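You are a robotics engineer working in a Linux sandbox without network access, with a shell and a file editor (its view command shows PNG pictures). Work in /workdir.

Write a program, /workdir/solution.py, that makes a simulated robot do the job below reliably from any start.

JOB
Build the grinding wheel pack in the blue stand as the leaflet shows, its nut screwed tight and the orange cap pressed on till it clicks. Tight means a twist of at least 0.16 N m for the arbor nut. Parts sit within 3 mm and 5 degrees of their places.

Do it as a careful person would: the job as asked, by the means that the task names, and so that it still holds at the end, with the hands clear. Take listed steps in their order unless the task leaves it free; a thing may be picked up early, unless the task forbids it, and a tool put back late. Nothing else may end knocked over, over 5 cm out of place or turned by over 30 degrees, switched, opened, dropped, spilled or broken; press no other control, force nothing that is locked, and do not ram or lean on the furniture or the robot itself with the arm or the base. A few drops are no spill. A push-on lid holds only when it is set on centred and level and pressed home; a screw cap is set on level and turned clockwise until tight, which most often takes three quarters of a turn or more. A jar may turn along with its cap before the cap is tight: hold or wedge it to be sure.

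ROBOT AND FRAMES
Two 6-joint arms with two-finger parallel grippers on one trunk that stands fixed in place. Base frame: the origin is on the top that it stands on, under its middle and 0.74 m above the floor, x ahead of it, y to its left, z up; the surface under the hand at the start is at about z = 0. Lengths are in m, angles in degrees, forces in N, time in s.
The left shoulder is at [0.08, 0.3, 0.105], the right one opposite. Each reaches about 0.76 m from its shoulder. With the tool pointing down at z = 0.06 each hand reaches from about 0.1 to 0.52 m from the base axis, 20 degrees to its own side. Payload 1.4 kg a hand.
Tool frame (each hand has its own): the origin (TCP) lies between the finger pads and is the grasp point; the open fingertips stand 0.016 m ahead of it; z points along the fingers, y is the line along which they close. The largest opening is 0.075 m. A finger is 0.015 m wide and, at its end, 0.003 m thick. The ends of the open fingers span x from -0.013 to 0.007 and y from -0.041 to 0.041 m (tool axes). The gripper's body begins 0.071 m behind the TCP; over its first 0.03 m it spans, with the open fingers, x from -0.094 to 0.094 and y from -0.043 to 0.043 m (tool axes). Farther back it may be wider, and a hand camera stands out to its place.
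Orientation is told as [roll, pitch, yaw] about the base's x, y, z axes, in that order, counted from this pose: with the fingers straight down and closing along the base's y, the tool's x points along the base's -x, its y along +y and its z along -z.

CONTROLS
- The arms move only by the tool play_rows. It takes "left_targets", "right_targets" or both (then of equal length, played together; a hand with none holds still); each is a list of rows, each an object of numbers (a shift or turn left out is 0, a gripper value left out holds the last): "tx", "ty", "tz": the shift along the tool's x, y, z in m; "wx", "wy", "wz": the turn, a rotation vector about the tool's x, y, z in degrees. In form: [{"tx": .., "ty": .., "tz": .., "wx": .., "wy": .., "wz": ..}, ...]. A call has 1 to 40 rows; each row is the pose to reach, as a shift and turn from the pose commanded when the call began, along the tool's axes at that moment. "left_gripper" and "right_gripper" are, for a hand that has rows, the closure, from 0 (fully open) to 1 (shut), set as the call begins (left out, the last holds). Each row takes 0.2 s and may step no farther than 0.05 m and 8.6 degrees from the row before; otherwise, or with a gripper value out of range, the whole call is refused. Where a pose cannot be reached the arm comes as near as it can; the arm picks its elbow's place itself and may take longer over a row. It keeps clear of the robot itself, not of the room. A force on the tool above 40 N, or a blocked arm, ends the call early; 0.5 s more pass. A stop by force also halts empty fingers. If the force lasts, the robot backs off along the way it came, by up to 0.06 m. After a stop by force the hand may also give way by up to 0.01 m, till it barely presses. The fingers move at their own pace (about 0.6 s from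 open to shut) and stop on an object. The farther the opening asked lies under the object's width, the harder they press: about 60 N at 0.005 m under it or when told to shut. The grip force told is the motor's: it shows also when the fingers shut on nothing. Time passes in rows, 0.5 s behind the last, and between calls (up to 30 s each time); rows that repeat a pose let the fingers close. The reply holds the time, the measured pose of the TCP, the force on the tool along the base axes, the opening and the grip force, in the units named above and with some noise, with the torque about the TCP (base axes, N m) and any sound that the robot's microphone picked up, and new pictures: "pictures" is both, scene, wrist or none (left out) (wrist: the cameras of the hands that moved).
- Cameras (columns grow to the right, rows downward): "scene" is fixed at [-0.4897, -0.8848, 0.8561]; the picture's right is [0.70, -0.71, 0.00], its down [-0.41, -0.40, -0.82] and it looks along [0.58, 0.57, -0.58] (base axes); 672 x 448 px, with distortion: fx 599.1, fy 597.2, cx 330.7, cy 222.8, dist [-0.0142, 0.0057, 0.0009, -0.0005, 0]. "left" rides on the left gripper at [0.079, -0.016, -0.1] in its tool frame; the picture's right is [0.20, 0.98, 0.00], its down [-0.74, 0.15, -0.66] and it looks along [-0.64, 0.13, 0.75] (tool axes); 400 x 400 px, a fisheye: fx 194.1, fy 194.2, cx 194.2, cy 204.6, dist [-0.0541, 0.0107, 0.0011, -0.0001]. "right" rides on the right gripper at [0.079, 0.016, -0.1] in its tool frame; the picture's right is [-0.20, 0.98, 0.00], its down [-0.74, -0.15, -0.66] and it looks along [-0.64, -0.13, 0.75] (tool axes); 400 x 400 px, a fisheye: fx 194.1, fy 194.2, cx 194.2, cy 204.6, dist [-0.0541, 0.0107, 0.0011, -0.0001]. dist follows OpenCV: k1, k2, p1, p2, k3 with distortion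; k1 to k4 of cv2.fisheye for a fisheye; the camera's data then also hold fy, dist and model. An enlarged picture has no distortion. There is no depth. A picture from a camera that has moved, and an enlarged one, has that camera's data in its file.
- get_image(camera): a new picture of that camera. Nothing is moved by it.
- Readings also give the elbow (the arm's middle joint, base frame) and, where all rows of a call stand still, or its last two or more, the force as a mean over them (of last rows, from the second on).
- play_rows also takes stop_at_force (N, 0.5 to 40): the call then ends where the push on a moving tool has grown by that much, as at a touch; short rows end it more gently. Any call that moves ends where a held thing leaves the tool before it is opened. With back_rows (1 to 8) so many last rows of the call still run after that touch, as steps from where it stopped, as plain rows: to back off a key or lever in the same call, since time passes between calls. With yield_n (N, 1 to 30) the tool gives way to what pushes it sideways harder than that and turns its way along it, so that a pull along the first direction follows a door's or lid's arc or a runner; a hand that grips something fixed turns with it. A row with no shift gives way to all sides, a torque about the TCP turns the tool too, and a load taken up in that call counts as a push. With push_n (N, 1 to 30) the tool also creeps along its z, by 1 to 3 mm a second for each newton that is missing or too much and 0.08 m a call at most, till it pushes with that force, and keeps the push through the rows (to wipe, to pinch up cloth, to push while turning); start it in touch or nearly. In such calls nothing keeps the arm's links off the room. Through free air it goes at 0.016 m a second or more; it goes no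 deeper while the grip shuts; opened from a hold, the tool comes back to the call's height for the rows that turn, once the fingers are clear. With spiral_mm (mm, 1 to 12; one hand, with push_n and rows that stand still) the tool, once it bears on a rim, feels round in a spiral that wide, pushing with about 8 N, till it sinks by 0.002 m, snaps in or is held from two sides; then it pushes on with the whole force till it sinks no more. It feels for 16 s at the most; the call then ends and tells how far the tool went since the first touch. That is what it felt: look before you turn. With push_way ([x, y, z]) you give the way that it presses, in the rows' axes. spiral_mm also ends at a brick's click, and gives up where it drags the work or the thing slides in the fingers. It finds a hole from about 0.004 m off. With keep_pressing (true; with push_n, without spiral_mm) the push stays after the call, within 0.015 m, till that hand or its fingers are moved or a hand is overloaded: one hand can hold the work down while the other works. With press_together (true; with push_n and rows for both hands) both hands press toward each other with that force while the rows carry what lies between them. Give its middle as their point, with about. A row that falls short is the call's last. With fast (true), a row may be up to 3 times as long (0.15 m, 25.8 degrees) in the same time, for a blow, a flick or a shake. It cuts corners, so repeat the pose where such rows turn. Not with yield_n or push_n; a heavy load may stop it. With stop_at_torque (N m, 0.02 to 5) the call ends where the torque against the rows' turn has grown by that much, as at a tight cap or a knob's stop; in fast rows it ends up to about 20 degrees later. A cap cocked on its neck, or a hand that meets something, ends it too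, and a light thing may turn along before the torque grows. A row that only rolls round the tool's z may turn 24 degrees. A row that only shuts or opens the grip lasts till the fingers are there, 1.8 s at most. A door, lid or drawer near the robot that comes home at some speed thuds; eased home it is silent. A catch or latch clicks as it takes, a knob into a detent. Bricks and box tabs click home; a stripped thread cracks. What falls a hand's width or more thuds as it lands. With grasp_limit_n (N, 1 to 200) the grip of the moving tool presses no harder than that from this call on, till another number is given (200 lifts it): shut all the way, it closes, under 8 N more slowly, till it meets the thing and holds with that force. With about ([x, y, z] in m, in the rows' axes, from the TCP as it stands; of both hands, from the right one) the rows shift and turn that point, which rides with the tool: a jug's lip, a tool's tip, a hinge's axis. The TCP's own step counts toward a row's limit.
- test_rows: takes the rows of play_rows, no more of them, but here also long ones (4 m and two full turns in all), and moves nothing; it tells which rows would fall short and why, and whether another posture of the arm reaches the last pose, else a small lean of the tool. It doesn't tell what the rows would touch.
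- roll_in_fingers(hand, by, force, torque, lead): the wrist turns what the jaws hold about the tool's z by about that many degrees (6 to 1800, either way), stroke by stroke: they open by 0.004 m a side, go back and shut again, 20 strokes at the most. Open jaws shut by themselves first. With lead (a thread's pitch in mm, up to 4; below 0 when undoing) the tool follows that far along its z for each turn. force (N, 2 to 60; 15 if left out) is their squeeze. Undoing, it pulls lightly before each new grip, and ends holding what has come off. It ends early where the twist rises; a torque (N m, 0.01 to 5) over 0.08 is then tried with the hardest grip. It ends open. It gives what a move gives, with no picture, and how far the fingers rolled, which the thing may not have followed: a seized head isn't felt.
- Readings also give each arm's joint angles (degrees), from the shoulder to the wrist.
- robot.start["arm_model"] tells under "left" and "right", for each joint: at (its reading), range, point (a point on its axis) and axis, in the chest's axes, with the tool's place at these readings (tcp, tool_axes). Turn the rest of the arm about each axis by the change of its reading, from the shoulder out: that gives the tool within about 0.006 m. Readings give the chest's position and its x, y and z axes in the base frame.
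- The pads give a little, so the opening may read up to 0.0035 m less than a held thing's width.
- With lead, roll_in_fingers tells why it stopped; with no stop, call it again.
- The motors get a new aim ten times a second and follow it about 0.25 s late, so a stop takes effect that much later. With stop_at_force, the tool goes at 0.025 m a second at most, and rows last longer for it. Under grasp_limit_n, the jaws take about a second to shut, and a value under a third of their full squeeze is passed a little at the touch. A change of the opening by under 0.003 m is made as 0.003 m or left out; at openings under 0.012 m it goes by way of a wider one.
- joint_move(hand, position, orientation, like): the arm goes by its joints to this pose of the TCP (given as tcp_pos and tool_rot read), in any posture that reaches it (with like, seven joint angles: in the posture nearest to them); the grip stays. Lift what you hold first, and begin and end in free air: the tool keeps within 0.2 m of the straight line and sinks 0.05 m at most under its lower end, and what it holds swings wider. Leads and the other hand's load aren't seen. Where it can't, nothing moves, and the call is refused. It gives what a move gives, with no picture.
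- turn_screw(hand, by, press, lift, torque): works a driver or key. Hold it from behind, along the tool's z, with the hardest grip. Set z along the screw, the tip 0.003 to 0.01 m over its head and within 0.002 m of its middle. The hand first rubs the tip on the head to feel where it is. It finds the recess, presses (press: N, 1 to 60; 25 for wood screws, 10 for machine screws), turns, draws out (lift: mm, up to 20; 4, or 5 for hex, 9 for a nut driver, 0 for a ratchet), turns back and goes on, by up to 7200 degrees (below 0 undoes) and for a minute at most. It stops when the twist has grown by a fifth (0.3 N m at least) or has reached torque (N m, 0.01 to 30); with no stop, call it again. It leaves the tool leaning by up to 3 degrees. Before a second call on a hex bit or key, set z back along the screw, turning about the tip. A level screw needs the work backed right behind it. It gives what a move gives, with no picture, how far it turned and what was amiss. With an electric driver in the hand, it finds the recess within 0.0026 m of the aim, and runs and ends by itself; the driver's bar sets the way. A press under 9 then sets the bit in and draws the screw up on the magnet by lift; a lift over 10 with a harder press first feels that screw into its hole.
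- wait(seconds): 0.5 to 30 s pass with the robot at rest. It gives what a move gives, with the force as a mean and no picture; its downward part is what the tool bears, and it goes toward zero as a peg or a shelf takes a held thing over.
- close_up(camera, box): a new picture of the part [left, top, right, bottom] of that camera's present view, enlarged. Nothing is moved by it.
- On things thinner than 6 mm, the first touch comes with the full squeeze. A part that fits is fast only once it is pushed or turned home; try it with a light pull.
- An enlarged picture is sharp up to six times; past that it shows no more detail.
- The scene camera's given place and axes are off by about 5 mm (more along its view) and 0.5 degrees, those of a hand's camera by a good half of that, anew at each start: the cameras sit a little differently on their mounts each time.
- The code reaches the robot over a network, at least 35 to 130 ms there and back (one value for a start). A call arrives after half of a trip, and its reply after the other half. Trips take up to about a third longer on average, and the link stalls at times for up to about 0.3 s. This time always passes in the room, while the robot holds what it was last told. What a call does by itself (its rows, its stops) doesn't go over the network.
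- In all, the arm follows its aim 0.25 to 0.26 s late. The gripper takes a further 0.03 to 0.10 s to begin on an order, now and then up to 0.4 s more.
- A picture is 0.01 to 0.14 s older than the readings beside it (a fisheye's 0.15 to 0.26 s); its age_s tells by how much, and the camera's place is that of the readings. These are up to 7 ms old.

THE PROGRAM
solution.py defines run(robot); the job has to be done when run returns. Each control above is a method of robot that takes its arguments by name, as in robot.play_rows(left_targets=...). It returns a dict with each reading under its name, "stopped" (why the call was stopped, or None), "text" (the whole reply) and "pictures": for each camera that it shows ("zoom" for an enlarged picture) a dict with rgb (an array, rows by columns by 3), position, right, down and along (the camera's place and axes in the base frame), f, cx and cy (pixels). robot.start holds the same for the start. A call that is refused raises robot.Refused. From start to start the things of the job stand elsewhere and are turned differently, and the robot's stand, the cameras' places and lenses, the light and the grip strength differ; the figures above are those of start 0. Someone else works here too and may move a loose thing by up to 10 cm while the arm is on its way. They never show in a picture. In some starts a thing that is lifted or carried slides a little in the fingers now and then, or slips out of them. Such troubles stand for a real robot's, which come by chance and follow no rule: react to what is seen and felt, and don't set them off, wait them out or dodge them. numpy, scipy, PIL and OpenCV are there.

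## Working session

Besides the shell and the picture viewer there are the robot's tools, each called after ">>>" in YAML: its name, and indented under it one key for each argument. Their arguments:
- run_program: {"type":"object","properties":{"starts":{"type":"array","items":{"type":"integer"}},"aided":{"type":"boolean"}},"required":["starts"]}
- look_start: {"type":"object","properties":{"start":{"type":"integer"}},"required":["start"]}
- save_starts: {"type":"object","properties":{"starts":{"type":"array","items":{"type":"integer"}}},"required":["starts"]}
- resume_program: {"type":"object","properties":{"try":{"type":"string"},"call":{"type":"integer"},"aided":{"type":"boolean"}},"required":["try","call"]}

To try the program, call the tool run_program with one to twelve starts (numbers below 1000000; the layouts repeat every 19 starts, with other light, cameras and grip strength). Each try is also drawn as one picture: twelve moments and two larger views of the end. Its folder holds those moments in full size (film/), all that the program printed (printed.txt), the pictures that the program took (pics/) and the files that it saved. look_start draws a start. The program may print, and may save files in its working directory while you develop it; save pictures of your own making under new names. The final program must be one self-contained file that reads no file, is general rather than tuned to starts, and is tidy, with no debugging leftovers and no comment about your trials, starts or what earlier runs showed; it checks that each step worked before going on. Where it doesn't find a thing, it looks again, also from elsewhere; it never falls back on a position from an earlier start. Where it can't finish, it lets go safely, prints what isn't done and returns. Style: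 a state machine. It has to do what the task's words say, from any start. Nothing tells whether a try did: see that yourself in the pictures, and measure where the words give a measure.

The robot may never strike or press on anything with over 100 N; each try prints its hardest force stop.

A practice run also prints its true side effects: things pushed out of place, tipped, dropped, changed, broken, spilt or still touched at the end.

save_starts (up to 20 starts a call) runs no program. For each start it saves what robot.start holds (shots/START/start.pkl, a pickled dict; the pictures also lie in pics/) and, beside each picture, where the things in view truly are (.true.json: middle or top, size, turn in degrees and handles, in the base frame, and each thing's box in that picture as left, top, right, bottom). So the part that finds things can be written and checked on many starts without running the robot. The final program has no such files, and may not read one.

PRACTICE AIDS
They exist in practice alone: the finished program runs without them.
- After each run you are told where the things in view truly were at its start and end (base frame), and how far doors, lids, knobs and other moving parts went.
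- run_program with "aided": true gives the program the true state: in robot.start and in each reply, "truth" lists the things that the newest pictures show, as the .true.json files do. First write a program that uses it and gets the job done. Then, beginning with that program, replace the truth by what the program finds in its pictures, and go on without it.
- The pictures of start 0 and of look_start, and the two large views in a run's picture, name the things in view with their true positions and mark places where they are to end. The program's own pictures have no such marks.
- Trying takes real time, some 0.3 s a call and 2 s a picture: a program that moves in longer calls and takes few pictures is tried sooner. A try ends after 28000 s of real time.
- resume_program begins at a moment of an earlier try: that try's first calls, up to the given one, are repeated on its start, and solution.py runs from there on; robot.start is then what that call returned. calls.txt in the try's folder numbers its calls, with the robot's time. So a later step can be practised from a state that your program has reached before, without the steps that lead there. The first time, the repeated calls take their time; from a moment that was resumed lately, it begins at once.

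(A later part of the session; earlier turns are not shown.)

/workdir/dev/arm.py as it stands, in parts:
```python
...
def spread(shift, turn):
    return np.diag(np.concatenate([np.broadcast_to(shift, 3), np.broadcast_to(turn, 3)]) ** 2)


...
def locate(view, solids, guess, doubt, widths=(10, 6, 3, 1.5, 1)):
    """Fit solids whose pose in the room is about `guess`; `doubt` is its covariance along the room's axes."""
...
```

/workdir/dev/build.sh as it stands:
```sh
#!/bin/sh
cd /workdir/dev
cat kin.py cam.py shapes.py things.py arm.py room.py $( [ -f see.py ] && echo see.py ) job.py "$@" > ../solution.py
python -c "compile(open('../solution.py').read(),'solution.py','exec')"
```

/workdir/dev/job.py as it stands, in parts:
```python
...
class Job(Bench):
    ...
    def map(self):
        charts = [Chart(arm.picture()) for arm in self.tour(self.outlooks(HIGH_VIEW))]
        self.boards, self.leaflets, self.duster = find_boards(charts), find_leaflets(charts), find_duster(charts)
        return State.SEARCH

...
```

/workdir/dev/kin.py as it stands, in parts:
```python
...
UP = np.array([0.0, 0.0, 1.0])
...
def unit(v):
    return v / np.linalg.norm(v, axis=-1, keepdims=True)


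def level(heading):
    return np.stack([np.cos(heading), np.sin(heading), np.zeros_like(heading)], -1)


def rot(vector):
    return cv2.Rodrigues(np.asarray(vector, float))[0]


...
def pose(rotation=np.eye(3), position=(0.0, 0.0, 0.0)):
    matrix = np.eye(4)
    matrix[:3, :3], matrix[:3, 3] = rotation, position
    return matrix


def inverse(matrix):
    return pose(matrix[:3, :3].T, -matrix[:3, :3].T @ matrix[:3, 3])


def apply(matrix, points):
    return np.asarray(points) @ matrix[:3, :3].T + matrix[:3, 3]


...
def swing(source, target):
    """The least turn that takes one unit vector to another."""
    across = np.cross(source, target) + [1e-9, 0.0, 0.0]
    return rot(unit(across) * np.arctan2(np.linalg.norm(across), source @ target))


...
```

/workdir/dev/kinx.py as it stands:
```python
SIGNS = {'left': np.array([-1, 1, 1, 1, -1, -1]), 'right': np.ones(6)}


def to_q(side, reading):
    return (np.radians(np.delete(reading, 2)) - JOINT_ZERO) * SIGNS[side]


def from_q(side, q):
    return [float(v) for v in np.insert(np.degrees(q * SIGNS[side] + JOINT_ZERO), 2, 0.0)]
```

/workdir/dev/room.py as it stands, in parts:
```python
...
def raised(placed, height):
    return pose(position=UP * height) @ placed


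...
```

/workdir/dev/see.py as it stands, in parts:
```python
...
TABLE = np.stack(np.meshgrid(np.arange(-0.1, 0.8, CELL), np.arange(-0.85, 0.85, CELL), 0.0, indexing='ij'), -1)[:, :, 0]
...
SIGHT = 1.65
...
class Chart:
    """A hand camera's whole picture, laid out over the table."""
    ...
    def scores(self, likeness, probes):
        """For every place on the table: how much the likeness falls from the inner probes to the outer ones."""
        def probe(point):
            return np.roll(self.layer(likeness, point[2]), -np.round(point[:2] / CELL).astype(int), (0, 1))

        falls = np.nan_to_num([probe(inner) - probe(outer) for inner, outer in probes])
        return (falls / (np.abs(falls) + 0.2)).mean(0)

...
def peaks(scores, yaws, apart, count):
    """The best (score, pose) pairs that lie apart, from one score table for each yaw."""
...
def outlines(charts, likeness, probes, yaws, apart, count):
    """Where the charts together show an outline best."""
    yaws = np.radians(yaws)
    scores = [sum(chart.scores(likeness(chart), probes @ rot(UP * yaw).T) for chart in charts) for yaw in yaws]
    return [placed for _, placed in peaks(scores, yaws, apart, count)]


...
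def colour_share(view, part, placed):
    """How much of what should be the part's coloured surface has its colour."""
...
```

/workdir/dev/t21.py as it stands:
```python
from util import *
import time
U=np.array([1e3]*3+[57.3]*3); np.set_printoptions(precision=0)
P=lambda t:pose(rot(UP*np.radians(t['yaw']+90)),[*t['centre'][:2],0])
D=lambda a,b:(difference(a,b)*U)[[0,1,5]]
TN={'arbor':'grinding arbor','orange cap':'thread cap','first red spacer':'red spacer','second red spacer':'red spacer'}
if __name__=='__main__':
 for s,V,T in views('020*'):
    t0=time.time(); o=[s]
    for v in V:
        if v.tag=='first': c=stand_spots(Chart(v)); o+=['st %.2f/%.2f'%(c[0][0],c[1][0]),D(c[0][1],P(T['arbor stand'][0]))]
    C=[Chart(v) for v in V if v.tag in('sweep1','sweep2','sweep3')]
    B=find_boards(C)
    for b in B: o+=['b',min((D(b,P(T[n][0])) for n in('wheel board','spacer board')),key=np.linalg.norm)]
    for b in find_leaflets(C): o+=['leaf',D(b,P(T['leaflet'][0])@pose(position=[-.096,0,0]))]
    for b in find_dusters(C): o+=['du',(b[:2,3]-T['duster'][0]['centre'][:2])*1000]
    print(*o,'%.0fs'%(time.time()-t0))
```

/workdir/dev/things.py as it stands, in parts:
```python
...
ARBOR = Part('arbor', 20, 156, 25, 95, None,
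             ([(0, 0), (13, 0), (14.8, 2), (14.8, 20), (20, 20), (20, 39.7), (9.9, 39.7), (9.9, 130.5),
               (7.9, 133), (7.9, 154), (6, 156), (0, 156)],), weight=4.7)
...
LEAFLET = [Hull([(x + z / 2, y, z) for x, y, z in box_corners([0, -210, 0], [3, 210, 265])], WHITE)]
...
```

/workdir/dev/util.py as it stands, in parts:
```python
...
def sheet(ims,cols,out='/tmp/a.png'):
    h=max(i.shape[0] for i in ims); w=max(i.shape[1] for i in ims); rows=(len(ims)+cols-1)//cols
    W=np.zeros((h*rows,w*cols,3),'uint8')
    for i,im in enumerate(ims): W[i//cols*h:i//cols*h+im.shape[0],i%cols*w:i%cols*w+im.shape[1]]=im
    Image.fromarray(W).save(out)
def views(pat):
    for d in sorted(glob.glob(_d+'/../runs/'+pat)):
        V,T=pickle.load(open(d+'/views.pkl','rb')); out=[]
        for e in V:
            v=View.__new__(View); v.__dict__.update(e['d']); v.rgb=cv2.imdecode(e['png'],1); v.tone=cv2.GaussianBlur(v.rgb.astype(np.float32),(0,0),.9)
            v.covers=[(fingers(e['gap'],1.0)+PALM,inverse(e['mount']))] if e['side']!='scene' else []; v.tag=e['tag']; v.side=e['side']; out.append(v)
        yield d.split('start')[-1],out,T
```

>>> run_program:
  starts: [1,2,4,6,9,12,14,18]
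  aided: true

```text
start 1: the program ran to its end; ended at 236 s after 124 calls; force stops 0; side effects: none; picture: runs/043_start1/film.png
truly, at the start (base frame, m): arbor stand middle [0.31, 0.021, 0.023], turned -92.0 degrees; grinding arbor middle [0.363, -0.295, 0.087], turned -90.0 degrees; red spacer middle [0.262, -0.328, 0.013], turned 22.0 degrees; gold flat wheel middle [0.339, 0.155, 0.013], turned -30.0 degrees; blue spacer middle [0.098, -0.132, 0.008], turned 111.0 degrees; green bevel wheel middle [0.372, 0.346, 0.014], turned -91.0 degrees; red spacer middle [0.459, -0.251, 0.005], turned -8.0 degrees; purple cup wheel middle [0.182, 0.302, 0.009], turned 165.0 degrees; yellow spacer middle [0.2, -0.123, 0.011], turned -24.0 degrees; brass washer middle [0.432, 0.134, 0.008], turned 0.0 degrees; arbor nut middle [0.512, 0.312, 0.006], turned -141.0 degrees; thread cap middle [0.164, -0.011, 0.008], turned 136.0 degrees; wheel board middle [0.328, 0.262, 0.007], turned -91.0 degrees; spacer board middle [0.32, -0.21, 0.015], turned -90.0 degrees; duster middle [0.286, 0.542, 0.023], its own corners [[0.331, 0.58, 0.001], [0.387, 0.484, 0.002], [0.283, 0.556, 0.058], [0.262, 0.645, 0.001]], 23% lying open; leaflet middle [0.566, 0.049, 0.133], turned -91.0 degrees
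truly, at the end (base frame, m): arbor stand middle [0.31, 0.021, 0.023], turned -92.0 degrees; grinding arbor middle [0.398, -0.159, 0.024], turned 4.0 degrees; red spacer middle [0.262, -0.327, 0.013], turned 22.0 degrees; gold flat wheel middle [0.339, 0.155, 0.013], turned -30.0 degrees; green bevel wheel middle [0.372, 0.346, 0.014], turned -91.0 degrees; red spacer middle [0.459, -0.251, 0.005], turned -8.0 degrees; purple cup wheel middle [0.182, 0.302, 0.009], turned 165.0 degrees; brass washer middle [0.432, 0.134, 0.008], turned 0.0 degrees; arbor nut middle [0.512, 0.312, 0.006], turned -141.0 degrees; thread cap middle [0.164, -0.011, 0.008], turned 136.0 degrees; duster middle [0.286, 0.542, 0.023], its own corners [[0.331, 0.58, 0.001], [0.387, 0.484, 0.002], [0.283, 0.556, 0.058], [0.262, 0.645, 0.001]], 23% lying open; wheel board middle [0.328, 0.262, 0.007], turned -91.0 degrees; spacer board middle [0.32, -0.209, 0.015], turned -90.0 degrees
drop after 1 of 13
at [ 352.7 -279.4   52.2]
[{'name': 'grinding arbor', 'centre': [0.398, -0.159, 0.024], 'size': [0.04, 0.04, 0.156], 'yaw': 4.0, 'tilt': 96, 'foot_top_z': [-0.012, 0.06]}]
Not done (too many attempts): arbor, first red spacer, gold flat wheel, blue spacer, green bevel wheel, second red spacer, purple cup wheel, yellow spacer, brass washer, arbor nut, orange cap
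calls 124 cpu 51

start 2: the program ran to its end; ended at 284 s after 163 calls; force stops 0; side effects: none; picture: runs/043_start2/film.png
truly, at the start (base frame, m): arbor stand middle [0.315, 0.148, 0.023], turned -87.0 degrees; grinding arbor middle [0.363, -0.195, 0.087], turned -90.0 degrees; red spacer middle [0.334, -0.054, 0.013], turned -11.0 degrees; gold flat wheel middle [0.322, 0.278, 0.013], turned 12.0 degrees; blue spacer middle [0.258, -0.284, 0.008], turned 41.0 degrees; green bevel wheel middle [0.363, 0.455, 0.014], turned -90.0 degrees; red spacer middle [0.176, -0.047, 0.005], turned -46.0 degrees; purple cup wheel middle [0.096, 0.475, 0.009], turned 66.0 degrees; yellow spacer middle [0.47, -0.243, 0.011], turned 22.0 degrees; brass washer middle [0.169, 0.247, 0.004], turned -109.0 degrees; arbor nut middle [0.471, 0.53, 0.006], turned 165.0 degrees; thread cap middle [0.279, -0.195, 0.016], turned 103.0 degrees; wheel board middle [0.32, 0.37, 0.007], turned -90.0 degrees; leaflet middle [0.557, 0.134, 0.133], turned -94.0 degrees; spacer board middle [0.32, -0.11, 0.015], turned -90.0 degrees; duster middle [0.286, 0.642, 0.023], its own corners [[0.331, 0.68, 0.001], [0.387, 0.584, 0.002], [0.283, 0.656, 0.058], [0.262, 0.745, 0.001]], 23% lying open
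truly, at the end (base frame, m): arbor stand middle [0.315, 0.148, 0.023], turned -87.0 degrees; grinding arbor middle [0.36, -0.198, 0.087], turned -80.0 degrees; red spacer middle [0.334, -0.054, 0.013], turned -11.0 degrees; gold flat wheel middle [0.322, 0.278, 0.013], turned 12.0 degrees; blue spacer middle [0.258, -0.284, 0.008], turned 41.0 degrees; green bevel wheel middle [0.363, 0.455, 0.014], turned -90.0 degrees; red spacer middle [0.176, -0.047, 0.005], turned -46.0 degrees; purple cup wheel middle [0.096, 0.475, 0.009], turned 66.0 degrees; yellow spacer middle [0.47, -0.243, 0.011], turned 22.0 degrees; brass washer middle [0.169, 0.247, 0.004], turned -109.0 degrees; arbor nut middle [0.471, 0.53, 0.006], turned 165.0 degrees; thread cap middle [0.276, -0.195, 0.016], turned 104.0 degrees; duster middle [0.286, 0.642, 0.023], its own corners [[0.331, 0.68, 0.001], [0.387, 0.584, 0.002], [0.283, 0.656, 0.058], [0.262, 0.745, 0.001]], 23% lying open; wheel board middle [0.32, 0.37, 0.007], turned -90.0 degrees; spacer board middle [0.319, -0.111, 0.015], turned -91.0 degrees
setback 123 pick arbor : ): the held thing left the tool; the commanded pos
drop after 0 of 15
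at [ 361.7 -189.8   49. ]
[{'name': 'grinding arbor', 'centre': [0.36, -0.198, 0.087], 'size': [0.04, 0.04, 0.156], 'yaw': -80.0, 'tilt': 0, 'foot_top_z': [0.009, 0.165]}]
Not done (stopped in row 7 (right hand): the held thing left the tool; the commanded pose is now the measured one): arbor, first red spacer, gold flat wheel, blue spacer, green bevel wheel, second red spacer, purple cup wheel, yellow spacer, brass washer, arbor nut, orange cap
calls 163 cpu 58

start 4: the program ran to its end; ended at 265 s after 142 calls; force stops 0; side effects: none; picture: runs/043_start4/film.png
truly, at the start (base frame, m): arbor stand middle [0.29, -0.151, 0.023], turned -88.0 degrees; grinding arbor middle [0.366, -0.486, 0.087], turned -93.0 degrees; red spacer middle [0.194, -0.506, 0.005], turned -120.0 degrees; gold flat wheel middle [0.085, -0.1, 0.005], turned 69.0 degrees; blue spacer middle [0.408, -0.268, 0.014], turned -7.0 degrees; green bevel wheel middle [0.363, 0.155, 0.014], turned -90.0 degrees; red spacer middle [0.347, -0.318, 0.013], turned 43.0 degrees; purple cup wheel middle [0.158, 0.081, 0.009], turned -132.0 degrees; yellow spacer middle [0.299, -0.457, 0.019], turned 162.0 degrees; brass washer middle [0.567, 0.101, 0.004], turned -74.0 degrees; arbor nut middle [0.362, 0.013, 0.014], turned -89.0 degrees; thread cap middle [0.2, -0.334, 0.008], turned -139.0 degrees; duster middle [0.286, 0.342, 0.023], its own corners [[0.331, 0.38, 0.001], [0.387, 0.284, 0.002], [0.283, 0.356, 0.058], [0.262, 0.445, 0.001]], 23% lying open; spacer board middle [0.328, -0.398, 0.015], turned -93.0 degrees; leaflet middle [0.554, -0.178, 0.133], turned -90.0 degrees; wheel board middle [0.32, 0.07, 0.007], turned -90.0 degrees
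truly, at the end (base frame, m): arbor stand middle [0.29, -0.151, 0.023], turned -88.0 degrees; grinding arbor middle [0.42, -0.296, 0.021], turned 125.0 degrees; red spacer middle [0.194, -0.506, 0.005], turned -120.0 degrees; gold flat wheel middle [0.085, -0.1, 0.005], turned 69.0 degrees; blue spacer middle [0.408, -0.268, 0.014], turned -7.0 degrees; green bevel wheel middle [0.363, 0.155, 0.014], turned -90.0 degrees; red spacer middle [0.347, -0.318, 0.013], turned 43.0 degrees; purple cup wheel middle [0.158, 0.081, 0.009], turned -132.0 degrees; yellow spacer middle [0.299, -0.457, 0.019], turned 162.0 degrees; brass washer middle [0.567, 0.101, 0.004], turned -74.0 degrees; arbor nut middle [0.362, 0.013, 0.014], turned -89.0 degrees; thread cap middle [0.2, -0.334, 0.008], turned -139.0 degrees; duster middle [0.286, 0.342, 0.023], its own corners [[0.331, 0.38, 0.001], [0.387, 0.284, 0.002], [0.283, 0.356, 0.058], [0.262, 0.445, 0.001]], 23% lying open; spacer board middle [0.328, -0.398, 0.015], turned -93.0 degrees; wheel board middle [0.32, 0.07, 0.007], turned -90.0 degrees
drop after 4 of 15
at [ 369.  -382.6   75.6]
[{'name': 'grinding arbor', 'centre': [0.42, -0.296, 0.021], 'size': [0.04, 0.04, 0.156], 'yaw': 125.0, 'tilt': 100, 'foot_top_z': [-0.02, 0.062]}]
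Not done (too many attempts): arbor, first red spacer, gold flat wheel, blue spacer, green bevel wheel, second red spacer, purple cup wheel, yellow spacer, brass washer, arbor nut, orange cap
calls 142 cpu 58

start 6: the program ran to its end; ended at 270 s after 145 calls; force stops 0; side effects: none; picture: runs/043_start6/film.png
truly, at the start (base frame, m): arbor stand middle [0.248, -0.101, 0.023], turned -90.0 degrees; grinding arbor middle [0.298, -0.463, 0.087], turned -89.0 degrees; red spacer middle [0.297, -0.521, 0.009], turned 14.0 degrees; gold flat wheel middle [0.332, 0.037, 0.013], turned -23.0 degrees; blue spacer middle [0.153, -0.285, 0.012], turned -67.0 degrees; green bevel wheel middle [0.309, 0.213, 0.014], turned -92.0 degrees; red spacer middle [0.355, -0.38, 0.009], turned -105.0 degrees; purple cup wheel middle [0.477, 0.153, 0.009], turned 69.0 degrees; yellow spacer middle [0.413, -0.451, 0.011], turned -77.0 degrees; brass washer middle [0.062, 0.143, 0.004], turned -52.0 degrees; arbor nut middle [0.185, 0.221, 0.014], turned -113.0 degrees; thread cap middle [0.261, -0.218, 0.008], turned 5.0 degrees; spacer board middle [0.255, -0.378, 0.015], turned -89.0 degrees; leaflet middle [0.519, -0.116, 0.133], turned -92.0 degrees; duster middle [0.236, 0.392, 0.023], its own corners [[0.281, 0.43, 0.001], [0.337, 0.334, 0.002], [0.233, 0.406, 0.058], [0.212, 0.495, 0.001]], 23% lying open; wheel board middle [0.264, 0.129, 0.007], turned -92.0 degrees
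truly, at the end (base frame, m): arbor stand middle [0.248, -0.101, 0.023], turned -90.0 degrees; grinding arbor middle [0.3, -0.377, 0.086], turned -77.0 degrees; red spacer middle [0.297, -0.521, 0.009], turned 14.0 degrees; gold flat wheel middle [0.332, 0.037, 0.013], turned -23.0 degrees; blue spacer middle [0.153, -0.285, 0.012], turned -67.0 degrees; green bevel wheel middle [0.309, 0.213, 0.014], turned -92.0 degrees; red spacer middle [0.355, -0.38, 0.009], turned -105.0 degrees; purple cup wheel middle [0.477, 0.153, 0.009], turned 69.0 degrees; yellow spacer middle [0.413, -0.451, 0.011], turned -77.0 degrees; brass washer middle [0.062, 0.143, 0.004], turned -52.0 degrees; arbor nut middle [0.185, 0.221, 0.014], turned -113.0 degrees; thread cap middle [0.261, -0.218, 0.008], turned 5.0 degrees; duster middle [0.236, 0.392, 0.023], its own corners [[0.281, 0.43, 0.001], [0.337, 0.334, 0.002], [0.233, 0.406, 0.058], [0.212, 0.495, 0.001]], 23% lying open; spacer board middle [0.255, -0.378, 0.015], turned -89.0 degrees; wheel board middle [0.264, 0.129, 0.007], turned -92.0 degrees
drop after 3 of 17
at [ 299.  -372.9   66. ]
[{'name': 'grinding arbor', 'centre': [0.3, -0.377, 0.086], 'size': [0.04, 0.04, 0.156], 'yaw': -77.0, 'tilt': 0, 'foot_top_z': [0.008, 0.164]}]
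Not done (too many attempts): arbor, first red spacer, gold flat wheel, blue spacer, green bevel wheel, second red spacer, purple cup wheel, yellow spacer, brass washer, arbor nut, orange cap
calls 145 cpu 55

start 9: the program ran to its end; ended at 217 s after 124 calls; force stops 0; side effects: none; picture: runs/043_start9/film.png
truly, at the start (base frame, m): arbor stand middle [0.282, -0.077, 0.023], turned -93.0 degrees; grinding arbor middle [0.366, -0.384, 0.087], turned -85.0 degrees; red spacer middle [0.237, -0.308, 0.013], turned 51.0 degrees; gold flat wheel middle [0.377, 0.117, 0.013], turned -180.0 degrees; blue spacer middle [0.337, -0.251, 0.016], turned -146.0 degrees; green bevel wheel middle [0.379, 0.245, 0.014], turned -95.0 degrees; red spacer middle [0.236, -0.381, 0.013], turned 136.0 degrees; purple cup wheel middle [0.283, 0.303, 0.015], turned 177.0 degrees; yellow spacer middle [0.154, -0.5, 0.011], turned -125.0 degrees; brass washer middle [0.396, -0.034, 0.004], turned -89.0 degrees; arbor nut middle [0.263, 0.031, 0.012], turned -92.0 degrees; thread cap middle [0.403, -0.202, 0.013], turned 46.0 degrees; spacer board middle [0.316, -0.303, 0.015], turned -85.0 degrees; wheel board middle [0.33, 0.164, 0.007], turned -95.0 degrees; duster middle [0.286, 0.442, 0.023], its own corners [[0.331, 0.48, 0.001], [0.387, 0.384, 0.002], [0.283, 0.456, 0.058], [0.262, 0.545, 0.001]], 23% lying open; leaflet middle [0.572, -0.095, 0.133], turned -91.0 degrees
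truly, at the end (base frame, m): arbor stand middle [0.282, -0.077, 0.023], turned -93.0 degrees; grinding arbor middle [0.364, -0.328, 0.086], turned -76.0 degrees; red spacer middle [0.237, -0.308, 0.013], turned 51.0 degrees; gold flat wheel middle [0.377, 0.117, 0.013], turned -180.0 degrees; blue spacer middle [0.337, -0.251, 0.016], turned -146.0 degrees; green bevel wheel middle [0.379, 0.245, 0.014], turned -95.0 degrees; red spacer middle [0.236, -0.381, 0.013], turned 136.0 degrees; purple cup wheel middle [0.283, 0.303, 0.015], turned 177.0 degrees; yellow spacer middle [0.154, -0.5, 0.011], turned -125.0 degrees; brass washer middle [0.396, -0.034, 0.004], turned -89.0 degrees; arbor nut middle [0.263, 0.031, 0.012], turned -92.0 degrees; thread cap middle [0.402, -0.202, 0.013], turned 46.0 degrees; duster middle [0.286, 0.442, 0.023], its own corners [[0.331, 0.48, 0.001], [0.387, 0.384, 0.002], [0.283, 0.456, 0.058], [0.262, 0.545, 0.001]], 23% lying open; spacer board middle [0.316, -0.303, 0.015], turned -85.0 degrees; wheel board middle [0.33, 0.164, 0.007], turned -95.0 degrees
drop after 2 of 13
at [ 369.3 -329.4   56.7]
[{'name': 'grinding arbor', 'centre': [0.364, -0.328, 0.086], 'size': [0.04, 0.04, 0.156], 'yaw': -76.0, 'tilt': 0, 'foot_top_z': [0.008, 0.164]}]
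Not done (too many attempts): arbor, first red spacer, gold flat wheel, blue spacer, green bevel wheel, second red spacer, purple cup wheel, yellow spacer, brass washer, arbor nut, orange cap
calls 124 cpu 48

start 12: the program ran to its end; ended at 216 s after 121 calls; force stops 0; side effects: none; picture: runs/043_start12/film.png
truly, at the start (base frame, m): arbor stand middle [0.295, 0.012, 0.023], turned -88.0 degrees; grinding arbor middle [0.363, -0.295, 0.087], turned -90.0 degrees; red spacer middle [0.479, -0.233, 0.005], turned -108.0 degrees; gold flat wheel middle [0.114, 0.152, 0.005], turned 170.0 degrees; blue spacer middle [0.244, -0.353, 0.012], turned 24.0 degrees; green bevel wheel middle [0.368, 0.338, 0.014], turned -90.0 degrees; red spacer middle [0.411, -0.405, 0.005], turned 126.0 degrees; purple cup wheel middle [0.38, 0.183, 0.017], turned 2.0 degrees; yellow spacer middle [0.223, -0.168, 0.016], turned 96.0 degrees; brass washer middle [0.495, 0.406, 0.004], turned 43.0 degrees; arbor nut middle [0.292, 0.193, 0.014], turned -32.0 degrees; thread cap middle [0.422, -0.145, 0.008], turned -118.0 degrees; wheel board middle [0.326, 0.253, 0.007], turned -90.0 degrees; spacer board middle [0.32, -0.21, 0.015], turned -90.0 degrees; duster middle [0.286, 0.542, 0.023], its own corners [[0.331, 0.58, 0.001], [0.387, 0.484, 0.002], [0.283, 0.556, 0.058], [0.262, 0.645, 0.001]], 23% lying open; leaflet middle [0.583, 0.022, 0.133], turned -95.0 degrees
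truly, at the end (base frame, m): arbor stand middle [0.295, 0.012, 0.023], turned -88.0 degrees; grinding arbor middle [0.326, -0.162, 0.024], turned 173.0 degrees; red spacer middle [0.479, -0.233, 0.005], turned -108.0 degrees; gold flat wheel middle [0.114, 0.152, 0.005], turned 170.0 degrees; blue spacer middle [0.244, -0.353, 0.012], turned 24.0 degrees; green bevel wheel middle [0.368, 0.338, 0.014], turned -90.0 degrees; red spacer middle [0.411, -0.405, 0.005], turned 126.0 degrees; purple cup wheel middle [0.38, 0.183, 0.017], turned 2.0 degrees; brass washer middle [0.495, 0.406, 0.004], turned 43.0 degrees; arbor nut middle [0.292, 0.193, 0.014], turned -32.0 degrees; thread cap middle [0.422, -0.145, 0.008], turned -118.0 degrees; duster middle [0.286, 0.542, 0.023], its own corners [[0.331, 0.58, 0.001], [0.387, 0.484, 0.002], [0.283, 0.556, 0.058], [0.262, 0.645, 0.001]], 23% lying open; wheel board middle [0.326, 0.253, 0.007], turned -90.0 degrees; spacer board middle [0.32, -0.209, 0.015], turned -90.0 degrees
drop after 1 of 12
at [ 351.1 -270.2   50.8]
[{'name': 'grinding arbor', 'centre': [0.326, -0.162, 0.024], 'size': [0.04, 0.04, 0.156], 'yaw': 173.0, 'tilt': 96, 'foot_top_z': [-0.008, 0.056]}]
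Not done (too many attempts): arbor, first red spacer, gold flat wheel, blue spacer, green bevel wheel, second red spacer, purple cup wheel, yellow spacer, brass washer, arbor nut, orange cap
calls 121 cpu 47

start 14: the program ran to its end; ended at 214 s after 119 calls; force stops 0; side effects: none; picture: runs/043_start14/film.png
truly, at the start (base frame, m): arbor stand middle [0.221, -0.13, 0.023], turned -97.0 degrees; grinding arbor middle [0.313, -0.445, 0.087], turned -90.0 degrees; red spacer middle [0.296, -0.585, 0.005], turned 154.0 degrees; gold flat wheel middle [0.185, 0.056, 0.013], turned -168.0 degrees; blue spacer middle [0.058, -0.464, 0.008], turned -158.0 degrees; green bevel wheel middle [0.306, 0.198, 0.014], turned -89.0 degrees; red spacer middle [0.346, -0.237, 0.013], turned -58.0 degrees; purple cup wheel middle [0.12, 0.162, 0.009], turned 142.0 degrees; yellow spacer middle [0.341, -0.089, 0.011], turned -76.0 degrees; brass washer middle [0.33, 0.071, 0.012], turned 165.0 degrees; arbor nut middle [0.221, 0.231, 0.014], turned 140.0 degrees; thread cap middle [0.198, -0.443, 0.016], turned -159.0 degrees; spacer board middle [0.27, -0.36, 0.015], turned -90.0 degrees; duster middle [0.236, 0.392, 0.023], its own corners [[0.281, 0.43, 0.001], [0.337, 0.334, 0.002], [0.233, 0.406, 0.058], [0.212, 0.495, 0.001]], 23% lying open; leaflet middle [0.507, -0.101, 0.133], turned -86.0 degrees; wheel board middle [0.264, 0.112, 0.007], turned -89.0 degrees
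truly, at the end (base frame, m): arbor stand middle [0.221, -0.13, 0.023], turned -97.0 degrees; grinding arbor middle [0.336, -0.403, 0.091], turned -74.0 degrees; red spacer middle [0.296, -0.585, 0.005], turned 154.0 degrees; blue spacer middle [0.058, -0.464, 0.008], turned -158.0 degrees; green bevel wheel middle [0.306, 0.198, 0.014], turned -89.0 degrees; red spacer middle [0.35, -0.231, 0.013], turned -54.0 degrees; purple cup wheel middle [0.12, 0.162, 0.009], turned 142.0 degrees; yellow spacer middle [0.341, -0.089, 0.011], turned -76.0 degrees; brass washer middle [0.33, 0.071, 0.012], turned 165.0 degrees; arbor nut middle [0.221, 0.231, 0.014], turned 140.0 degrees; thread cap middle [0.203, -0.439, 0.016], turned -159.0 degrees; duster middle [0.236, 0.392, 0.023], its own corners [[0.281, 0.43, 0.001], [0.337, 0.334, 0.002], [0.233, 0.406, 0.058], [0.212, 0.495, 0.001]], 23% lying open; spacer board middle [0.282, -0.344, 0.015], turned -86.0 degrees; wheel board middle [0.264, 0.112, 0.007], turned -89.0 degrees
drop after 0 of 16
at [ 301.5 -448.4   53.4]
[{'name': 'grinding arbor', 'centre': [0.336, -0.403, 0.091], 'size': [0.04, 0.04, 0.156], 'yaw': -74.0, 'tilt': 20, 'foot_top_z': [0.009, 0.174]}]
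Not done (too many attempts): arbor, first red spacer, gold flat wheel, blue spacer, green bevel wheel, second red spacer, purple cup wheel, yellow spacer, brass washer, arbor nut, orange cap
calls 119 cpu 47

start 18: the program ran to its end; ended at 225 s after 125 calls; force stops 0; side effects: none; picture: runs/043_start18/film.png
truly, at the start (base frame, m): arbor stand middle [0.284, 0.113, 0.023], turned -94.0 degrees; grinding arbor middle [0.363, -0.195, 0.087], turned -90.0 degrees; red spacer middle [0.239, -0.286, 0.005], turned -64.0 degrees; gold flat wheel middle [0.314, 0.297, 0.013], turned 25.0 degrees; blue spacer middle [0.571, -0.129, 0.008], turned 160.0 degrees; green bevel wheel middle [0.363, 0.455, 0.014], turned -90.0 degrees; red spacer middle [0.174, -0.06, 0.005], turned -8.0 degrees; purple cup wheel middle [0.162, 0.332, 0.009], turned 86.0 degrees; yellow spacer middle [0.401, -0.074, 0.019], turned -23.0 degrees; brass washer middle [0.392, 0.334, 0.012], turned 37.0 degrees; arbor nut middle [0.487, 0.39, 0.006], turned 172.0 degrees; thread cap middle [0.336, -0.297, 0.008], turned 89.0 degrees; wheel board middle [0.32, 0.37, 0.007], turned -90.0 degrees; spacer board middle [0.32, -0.11, 0.015], turned -90.0 degrees; leaflet middle [0.582, 0.125, 0.133], turned -87.0 degrees; duster middle [0.286, 0.642, 0.023], its own corners [[0.331, 0.68, 0.001], [0.387, 0.584, 0.002], [0.283, 0.656, 0.058], [0.262, 0.745, 0.001]], 23% lying open
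truly, at the end (base frame, m): grinding arbor middle [0.361, -0.052, 0.025], turned 24.0 degrees; red spacer middle [0.239, -0.286, 0.005], turned -64.0 degrees; gold flat wheel middle [0.314, 0.297, 0.013], turned 25.0 degrees; blue spacer middle [0.571, -0.129, 0.008], turned 160.0 degrees; green bevel wheel middle [0.363, 0.455, 0.014], turned -90.0 degrees; purple cup wheel middle [0.162, 0.332, 0.009], turned 86.0 degrees; yellow spacer middle [0.401, -0.074, 0.019], turned -23.0 degrees; brass washer middle [0.392, 0.334, 0.012], turned 37.0 degrees; arbor nut middle [0.487, 0.39, 0.006], turned 172.0 degrees; thread cap middle [0.336, -0.297, 0.008], turned 89.0 degrees; duster middle [0.286, 0.642, 0.023], its own corners [[0.331, 0.68, 0.001], [0.387, 0.584, 0.002], [0.283, 0.656, 0.058], [0.262, 0.745, 0.001]], 23% lying open; wheel board middle [0.32, 0.37, 0.007], turned -90.0 degrees; spacer board middle [0.32, -0.11, 0.015], turned -90.0 degrees
drop after 1 of 12
at [ 356.5 -173.2   51.5]
[{'name': 'grinding arbor', 'centre': [0.361, -0.052, 0.025], 'size': [0.04, 0.04, 0.156], 'yaw': 24.0, 'tilt': 94, 'foot_top_z': [-0.003, 0.054]}]
Not done (too many attempts): arbor, first red spacer, gold flat wheel, blue spacer, green bevel wheel, second red spacer, purple cup wheel, yellow spacer, brass washer, arbor nut, orange cap
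calls 125 cpu 48
```

```bash
cd /workdir/dev; ./build.sh debug.py; cat > t53.py <<'E'
from util import *
ims=[]
for s,V,T in views('043*'):
    c=np.array(T['grinding arbor'][0]['centre'])
    v=max(V,key=lambda v:unit(apply(inverse(v.frame),c))@unit(np.array([0,-.5,1]))-np.linalg.norm(c-v.frame[:3,3]))
    im=v.rgb.copy(); cv2.putText(im,s,(4,18),0,.6,(255,255,0),2); ims.append(im[:280])
sheet(ims,4)
E
python3 t53.py
```

```text
(no output)
```

View /tmp/a.png

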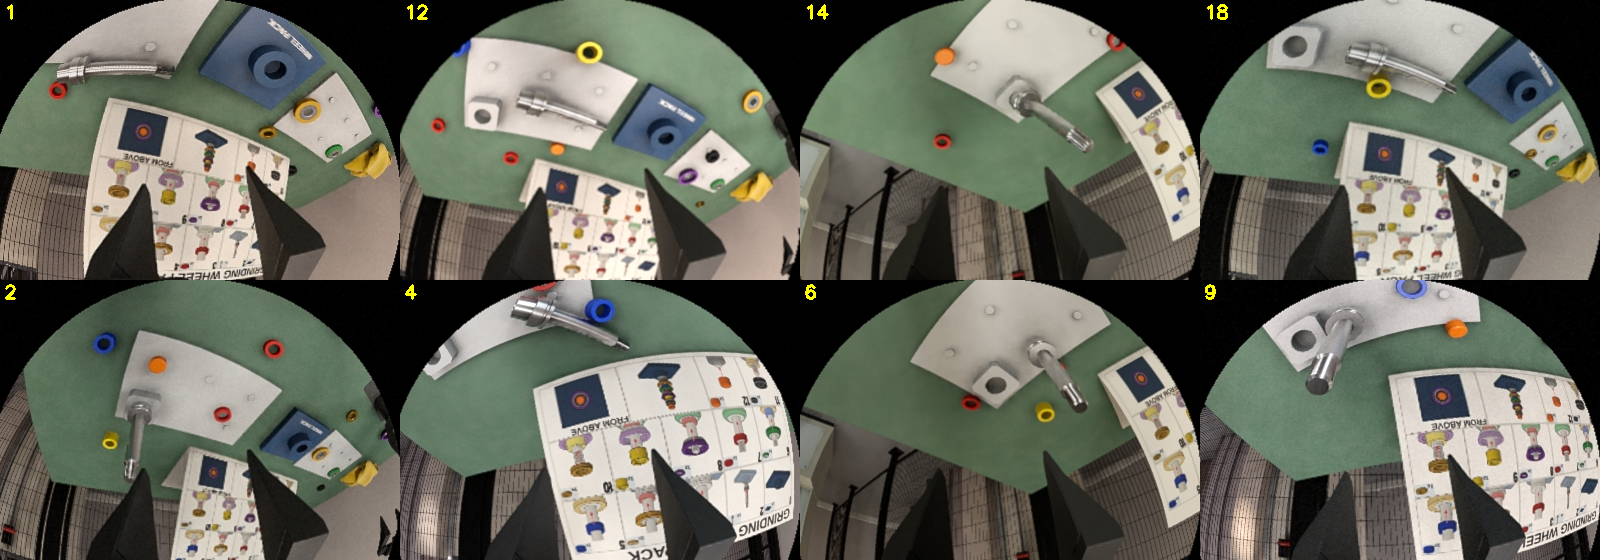

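```bash
cd /workdir/dev; cat > t54.py <<'E'
from util import *
import time
def shiny(self,k=9):
    tone=np.log(self.value+30); kernel=cv2.getStructuringElement(cv2.MORPH_ELLIPSE,(k,k))
    streaks=cv2.morphologyEx(tone,cv2.MORPH_CLOSE,kernel)-cv2.morphologyEx(tone,cv2.MORPH_OPEN,kernel)
    return cv2.GaussianBlur(streaks*(self.saturation<0.3),(0,0),2)
def spots(self,k):
    axes=[UP,*level(np.arange(18)*np.pi/18)]; L=shiny(self,k); S=[]
    for a in axes:
        R=swing(UP,a); mid=UP*(0.022+0.064*a[2])
        h=np.arctan2(a[1],a[0])
        probes=[(mid+a*t,mid+a*t+0.03*s) for t in np.linspace(-.07,.07,8) for s in level(h+np.pi/2*np.array([1,3] if a[2]==0 else [0,1,2,3]))]
        S.append(self.scores(L,probes))
    S=np.array(S); S[:,np.linalg.norm(TABLE - self.view.frame[:3, 3], axis=2) > SIGHT * self.view.frame[2, 3]]=-1
    return peaks(S[:1],[0.],.05,1)[0],peaks(S[1:],np.arange(18)*np.pi/18,.05,1)[0]
if __name__=='__main__':
  for s,V,T in views(sys.argv[1]):
    t=T['grinding arbor'][0]; c=np.array(t['centre']); o=[]; t0=time.time()
    for v in V:
        if v.model!='fisheye': continue
        ch=Chart(v); r=spots(ch,int(sys.argv[2])); e=[np.hypot(*(x[1][:2,3]-c[:2]))*1000 for x in r]
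        if max(r[0][0],r[1][0])>.2: o.append('U%.0f%s/L%.0f%s'%(r[0][0]*100,'(%.0f)'%e[0] if e[0]<45 else '',r[1][0]*100,'(%.0f)'%e[1] if e[1]<45 else ''))
    print(s,'t',t['tilt'],' '.join(o),'%.0fs'%(time.time()-t0))
E
python3 t54.py '043*' 9;  python3 t54.py '043*' 15; python3 t54.py '020*' 15
```

```text
1 t 96 U40/L44 U30/L47(18) U24/L50(19) U26/L42 U27/L35 U19(43)/L54(10) U36/L38 7s
12 t 96 U35/L59 U41/L52 U26/L53(2) U27/L44(7) U23/L34 U17/L38 U39/L37 5s
14 t 20 U33/L57 U30/L45 U21/L41 U31/L34 U25/L38 U18/L38 U19/L39 U23/L42 U35/L49 7s
18 t 94 U42/L63 U30/L43(8) U24/L38 U26/L34 U26/L47(9) U41/L42 5s
2 t 0 U48/L64 U32/L39 U25/L41 U29/L40 U33/L45 U47/L44 5s
4 t 100 U57/L55 U57/L52(12) U21/L48 U22/L47 U30/L37 U23/L31 U24/L39 U27/L42 U48/L47 U47/L55 9s
6 t 0 U26/L57 U27(11)/L37 U25/L41 U24/L39 U31/L39 U18/L34 U19/L40 U29/L47 U23/L30 9s
9 t 0 U58/L65 U60/L60 U33/L52 U32/L38 U30/L37 U19/L26 U20/L39 U30/L43 U49/L62 9s
1 t 96 U38/L53 U35/L59(25) U42/L58(20) U51/L49(10) U38/L39 U32/L66(10) U36/L48 7s
12 t 96 U46/L60 U39/L60(13) U46/L62(4) U34/L55(8) U35/L45 U39/L48 U40/L45 7s
14 t 20 U44/L62 U40/L51 U39/L50 U48/L45 U34/L50 U27/L49 U31/L53 U25/L49 U38/L61 10s
18 t 94 U46/L63 U28/L50(8) U33/L50(6) U38/L44 U30/L56(9) U40/L43 5s
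2 t 0 U45/L70 U29(20)/L47 U32/L51 U45/L47 U47(27)/L66 U42/L45 5s
4 t 100 U70/L63 U60/L64(12) U34/L60(22) U37/L57(22) U56/L50 U30/L40 U50/L57 U34/L61(27) U53/L56 U63/L60 9s
6 t 0 U38/L59 U34(11)/L49 U37/L49 U31/L49 U36/L43 U28/L42 U24/L55 U30/L52 U31/L47 9s
9 t 0 U69/L67 U66/L66 U42/L55 U39/L46(34) U35/L46 U23/L38 U26/L51 U33/L51 U54/L66 7s
11 t 0 U29/L43 U33/L51 U27/L35 U26/L40 U26/L38 U31/L51 U31/L47 U28/L51 U56/L51 U44(38)/L48 U37/L52 U53/L54 U35/L51 U39/L45 12s
12 t 0 U39/L45 U43/L46 U30/L41 U31/L46 U33/L53 U59/L50 U54/L58 U25/L45 U42/L62 U37/L52 U49/L47 U34/L47 U25/L53 U33(13)/L54 15s
16 t 0 U27/L40 U32/L43 U40/L34 U32/L42 U50/L41 U32/L42 U33/L46 U30/L52 U36/L43 U41(23)/L48 U34/L49 U23/L42 U27/L37 U33/L46 14s
18 t 0 U28/L45 U31/L48 U22/L50 U32/L50 U27/L48 U30/L45 U34/L48 U63/L43 U56/L81 U45/L64 U38/L46 U31/L46 U27/L50 U36/L50 13s
4 t 0 U29/L48 U33/L53 U53/L33 U27/L39 U32/L49 U41/L46 U32/L46 U30/L47 U55/L47 U41(24)/L49 U34/L53 U56/L52 U32/L55 U37/L49 13s
5 t 0 U39/L53 U32/L43 U48/L51 U52/L50 U37/L46 U42/L41 U39/L51 U34/L50 U60/L80 U44/L63 U27/L50 U31/L46 U29/L51 U50/L53(11) 14s
6 t 0 U60/L43 U33/L49 U15/L30 U35/L45 U34/L51 U33/L49 U38/L47 U34/L47 U48(33)/L57 U42(5)/L58 U32/L49 U34/L43 U34/L50 U39(36)/L52 11s
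7 t 0 U46/L46 U41/L50 U31/L39 U24/L46 U42/L40 U29/L46 U48/L46 U24/L31 U53/L78 U38/L51 U51/L48 U38/L51 U30/L55 U49/L47 12s
9 t 0 U33/L41 U46(31)/L48 U26/L41 U37/L43 U32/L43 U33/L45 U35/L43 U45/L51 U63/L67 U44/L48 U42(32)/L47 U32/L46 U33/L46 U53/L56 11s
```

```bash
cd /workdir/dev; cat > t55.py <<'E'
from util import *
import time
from t54 import shiny
Chart.shiny=lambda s:shiny(s,15)
def rod_probes(start,end): return np.array([[point, point + [0, side, 0]] for point in np.linspace(start, end, 8) for side in (-0.03, 0.03)])
def guesses(self,near):
    def close(spots): return [s for s in spots if np.hypot(*(s[:2,3]-near[:2]))<.25 and np.linalg.norm(s[:3,3]-self.view.frame[:3,3])<SIGHT*self.view.frame[2,3]][:2]
    up=close(outlines([self],Chart.shiny,rod_probes(UP*.02,UP*.16),range(0,180,45),.04,12))
    ly=close(outlines([self],Chart.shiny,rod_probes([-.07,0,.02],[.07,0,.02]),range(0,180,12),.06,12))
    return [raised(s,.008) for s in up]+[raised(s,.022)@pose(rot([0,side*1.67,0]))@pose(position=-UP*.078) for s in ly for side in (1,-1)]
ims=[]
for s,V,T in views(sys.argv[1]):
    t=T['grinding arbor'][0]; c=np.array(t['centre']); o=[]; t0=time.time()
    for v in V:
        if v.model!='fisheye': continue
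        ch=Chart(v); G=guesses(ch,np.array(T['spacer board'][0]['centre'])+[.04,-.02,0])
        F=sorted([locate(v,ARBOR.solids,g,spread([.012,.012,.005],.15),(4,3,2,1)) for g in G],key=lambda f:-f.match)
        def d(f):
            e=np.linalg.norm(apply(f.placed,UP*.078)-c)*1000
            return '%.0f t%.0f%s'%(f.match*100*colour_share(v,ARBOR,f.placed),np.degrees(np.arccos(f.placed[2,2])),'(%.0f)'%e if e<30 else '')
        if F: o.append('/'.join(map(d,F[:2])))
    print(s,'t',t['tilt'],' | '.join(o),'%.0fs'%(time.time()-t0))
E
python3 t55.py '043*'
```

```text
1 t 96 37 t103/33 t99 | 55 t97(20)/36 t3 | 51 t98(12)/41 t102 | 51 t94(15)/40 t10 | 35 t9/28 t1 | 49 t90(21)/38 t99(12) | 48 t91/41 t114 10s
12 t 96 35 t112/25 t4 | 51 t97(16)/49 t103(14) | 52 t95(6)/43 t105(21) | 55 t94(6)/50 t92(24) | 29 t4 | 42 t90/41 t90 | 35 t94/36 t92 10s
14 t 20 57 t106/53 t95 | 54 t97/46 t102 | 42 t89/30 t91 | 43 t14/26 t12 | 47 t96/43 t87 | 45 t99/34 t105 12s
18 t 94 46 t102/39 t88 | 49 t92(21)/38 t95 | 51 t102(13)/47 t90(29) | 34 t12 | 44 t84/46 t93 11s
2 t 0 70 t1(6)/51 t99 | 67 t1(4)/56 t87 | 44 t8/42 t4 | 38 t90/33 t90 | 53 t108/49 t102 | 44 t100/40 t100 9s
4 t 100 27 t99/25 t90 | 33 t94/47 t100(14) | 48 t99(15)/32 t109 | 47 t99(20)/40 t93(26) | 27 t99/35 t96 | 50 t10/43 t101(22) | 17 t103/39 t94 15s
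6 t 0 57 t1(5)/46 t7(19) | 52 t5(5)/46 t93 | 35 t92/35 t97 | 28 t91/33 t95 | 36 t3 12s
9 t 0 65 t2(9)/43 t90 | 30 t91/39 t102 | 31 t96/26 t89 | 44 t93/36 t95 | 36 t99/29 t86 | 28 t97/27 t93 13s
```

```bash
cd /workdir/dev; cat > t56.py <<'E'
from util import *
import time
from t54 import shiny
from t21 import P
np.set_printoptions(precision=2)
Chart.shiny=lambda s:shiny(s,15)
def rod_probes(start,end): return np.array([[point, point + [0, side, 0]] for point in np.linspace(start, end, 8) for side in (-0.03, 0.03)])
for s,V,T in views(sys.argv[1]):
    t=T['grinding arbor'][0]; c=np.array(t['centre']); o=[]; t0=time.time()
    V=[v for v in V if v.model=='fisheye']
    for v in V: v.covers.append((LEAFLET,inverse(v.frame)@P(T['leaflet'][0])@pose(position=[-.096,0,0])))
    C=[Chart(v) for v in V]
    for name,pr,yaws in (('U',rod_probes(UP*.02,UP*.16),range(0,180,45)),('L',rod_probes([-.07,0,.02],[.07,0,.02]),range(0,180,12))):
        yaws=np.radians(yaws); sc=[sum(ch.scores(ch.shiny(),pr@rot(UP*y).T) for ch in C) for y in yaws]
        for v,p in peaks(sc,yaws,.08,3):
            e=np.hypot(*(p[:2,3]-c[:2]))*1000; o.append('%s%.2f%s'%(name,v,'(%.0f)'%e if e<45 else p[:2,3]))
    print(s,len(V),'t',t['tilt'],' '.join(o),'%.0fs'%(time.time()-t0))
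E
python3 t56.py '043*'; python3 t56.py '020*'
```

```text
1 7 t 96 U0.89[ 0.73 -0.49] U0.82[ 0.52 -0.59] U0.73[ 0.66 -0.57] L2.44(24) L1.69[ 0.38 -0.28] L1.46[ 0.38 -0.1 ] 9s
12 7 t 96 U1.20[ 0.76 -0.48] U0.85[ 0.68 -0.45] U0.82[0.28 0.17] L1.89(4) L1.61[0.31 0.18] L1.49[ 0.7  -0.38] 8s
14 9 t 20 U1.66[ 0.67 -0.74] U1.19[ 0.73 -0.79] U0.94[ 0.51 -0.61] L1.57[ 0.7  -0.76] L1.36[0.26 0.21] L1.23[0.17 0.19] 10s
18 6 t 94 U2.33[ 0.77 -0.38] U1.59[ 0.8  -0.46] U1.50[ 0.7  -0.43] L2.23(5) L1.73[ 0.36 -0.13] L1.40[0.35 0.03] 6s
2 6 t 0 U1.93[ 0.76 -0.43] U1.43(4) U1.39[ 0.68 -0.41] L1.68[0.44 0.51] L1.31[0.29 0.23] L1.12[0.4  0.44] 5s
4 10 t 100 U1.44[0.8  0.26] U1.36[ 0.78 -0.78] U1.35[0.67 0.15] L2.33(21) L1.50[ 0.29 -0.07] L1.46[0.33 0.  ] 11s
6 9 t 0 U1.34[ 0.7  -0.74] U0.94[ 0.52 -0.76] U0.94(8) L1.45[ 0.26 -0.01] L1.40[ 0.71 -0.75] L1.30[0.3  0.22] 10s
9 9 t 0 U1.10[ 0.66 -0.61] U1.02[ 0.25 -0.77] U0.92(16) L1.53[0.29 0.02] L1.37[0.36 0.27] L1.37[ 0.38 -0.38] 11s
11 14 t 0 U1.51(30) U1.36[ 0.24 -0.51] U1.36[ 0.26 -0.62] L2.36[ 0.25 -0.21] L1.83[0.38 0.15] L1.79[ 0.31 -0.26] 18s
12 14 t 0 U2.04[0.27 0.19] U2.01(9) U1.72[ 0.26 -0.61] L3.03[0.31 0.19] L2.99[ 0.3  -0.07] L2.40[ 0.23 -0.02] 11s
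16 14 t 0 U1.57(17) U1.41[0.76 0.41] U1.38[0.32 0.19] L2.50[0.35 0.17] L2.02[ 0.23 -0.2 ] L1.96[ 0.3  -0.07] 15s
18 14 t 0 U2.32(11) U1.95[ 0.76 -0.38] U1.65[ 0.26 -0.44] L2.48[0.28 0.03] L2.21[0.22 0.15] L1.83[ 0.69 -0.3 ] 13s
4 14 t 0 U1.52[0.75 0.39] U1.46(26) U1.35[ 0.26 -0.67] L2.05[0.35 0.16] L1.98[ 0.22 -0.19] L1.80[ 0.36 -0.  ] 15s
5 14 t 0 U2.29(13) U1.46[0.26 0.22] U1.40[0.23 0.43] L2.61[0.24 0.15] L2.35[0.24 0.44] L2.01[0.3  0.04] 13s
6 14 t 0 U2.13(2) U1.85[0.18 0.21] U1.37[0.74 0.39] L2.63[ 0.25 -0.01] L2.52[ 0.19 -0.13] L2.49[0.3  0.23] 13s
7 14 t 0 U2.30(11) U1.98[ 0.76 -0.5 ] U1.62[ 0.68 -0.46] L2.26[0.23 0.  ] L1.89[ 0.29 -0.07] L1.87[ 0.72 -0.49] 12s
9 14 t 0 U2.05(8) U1.41[ 0.15 -0.85] U1.37[ 0.24 -0.71] L2.69[0.29 0.02] L2.56[0.32 0.3 ] L2.30[ 0.3  -0.16] 13s
```

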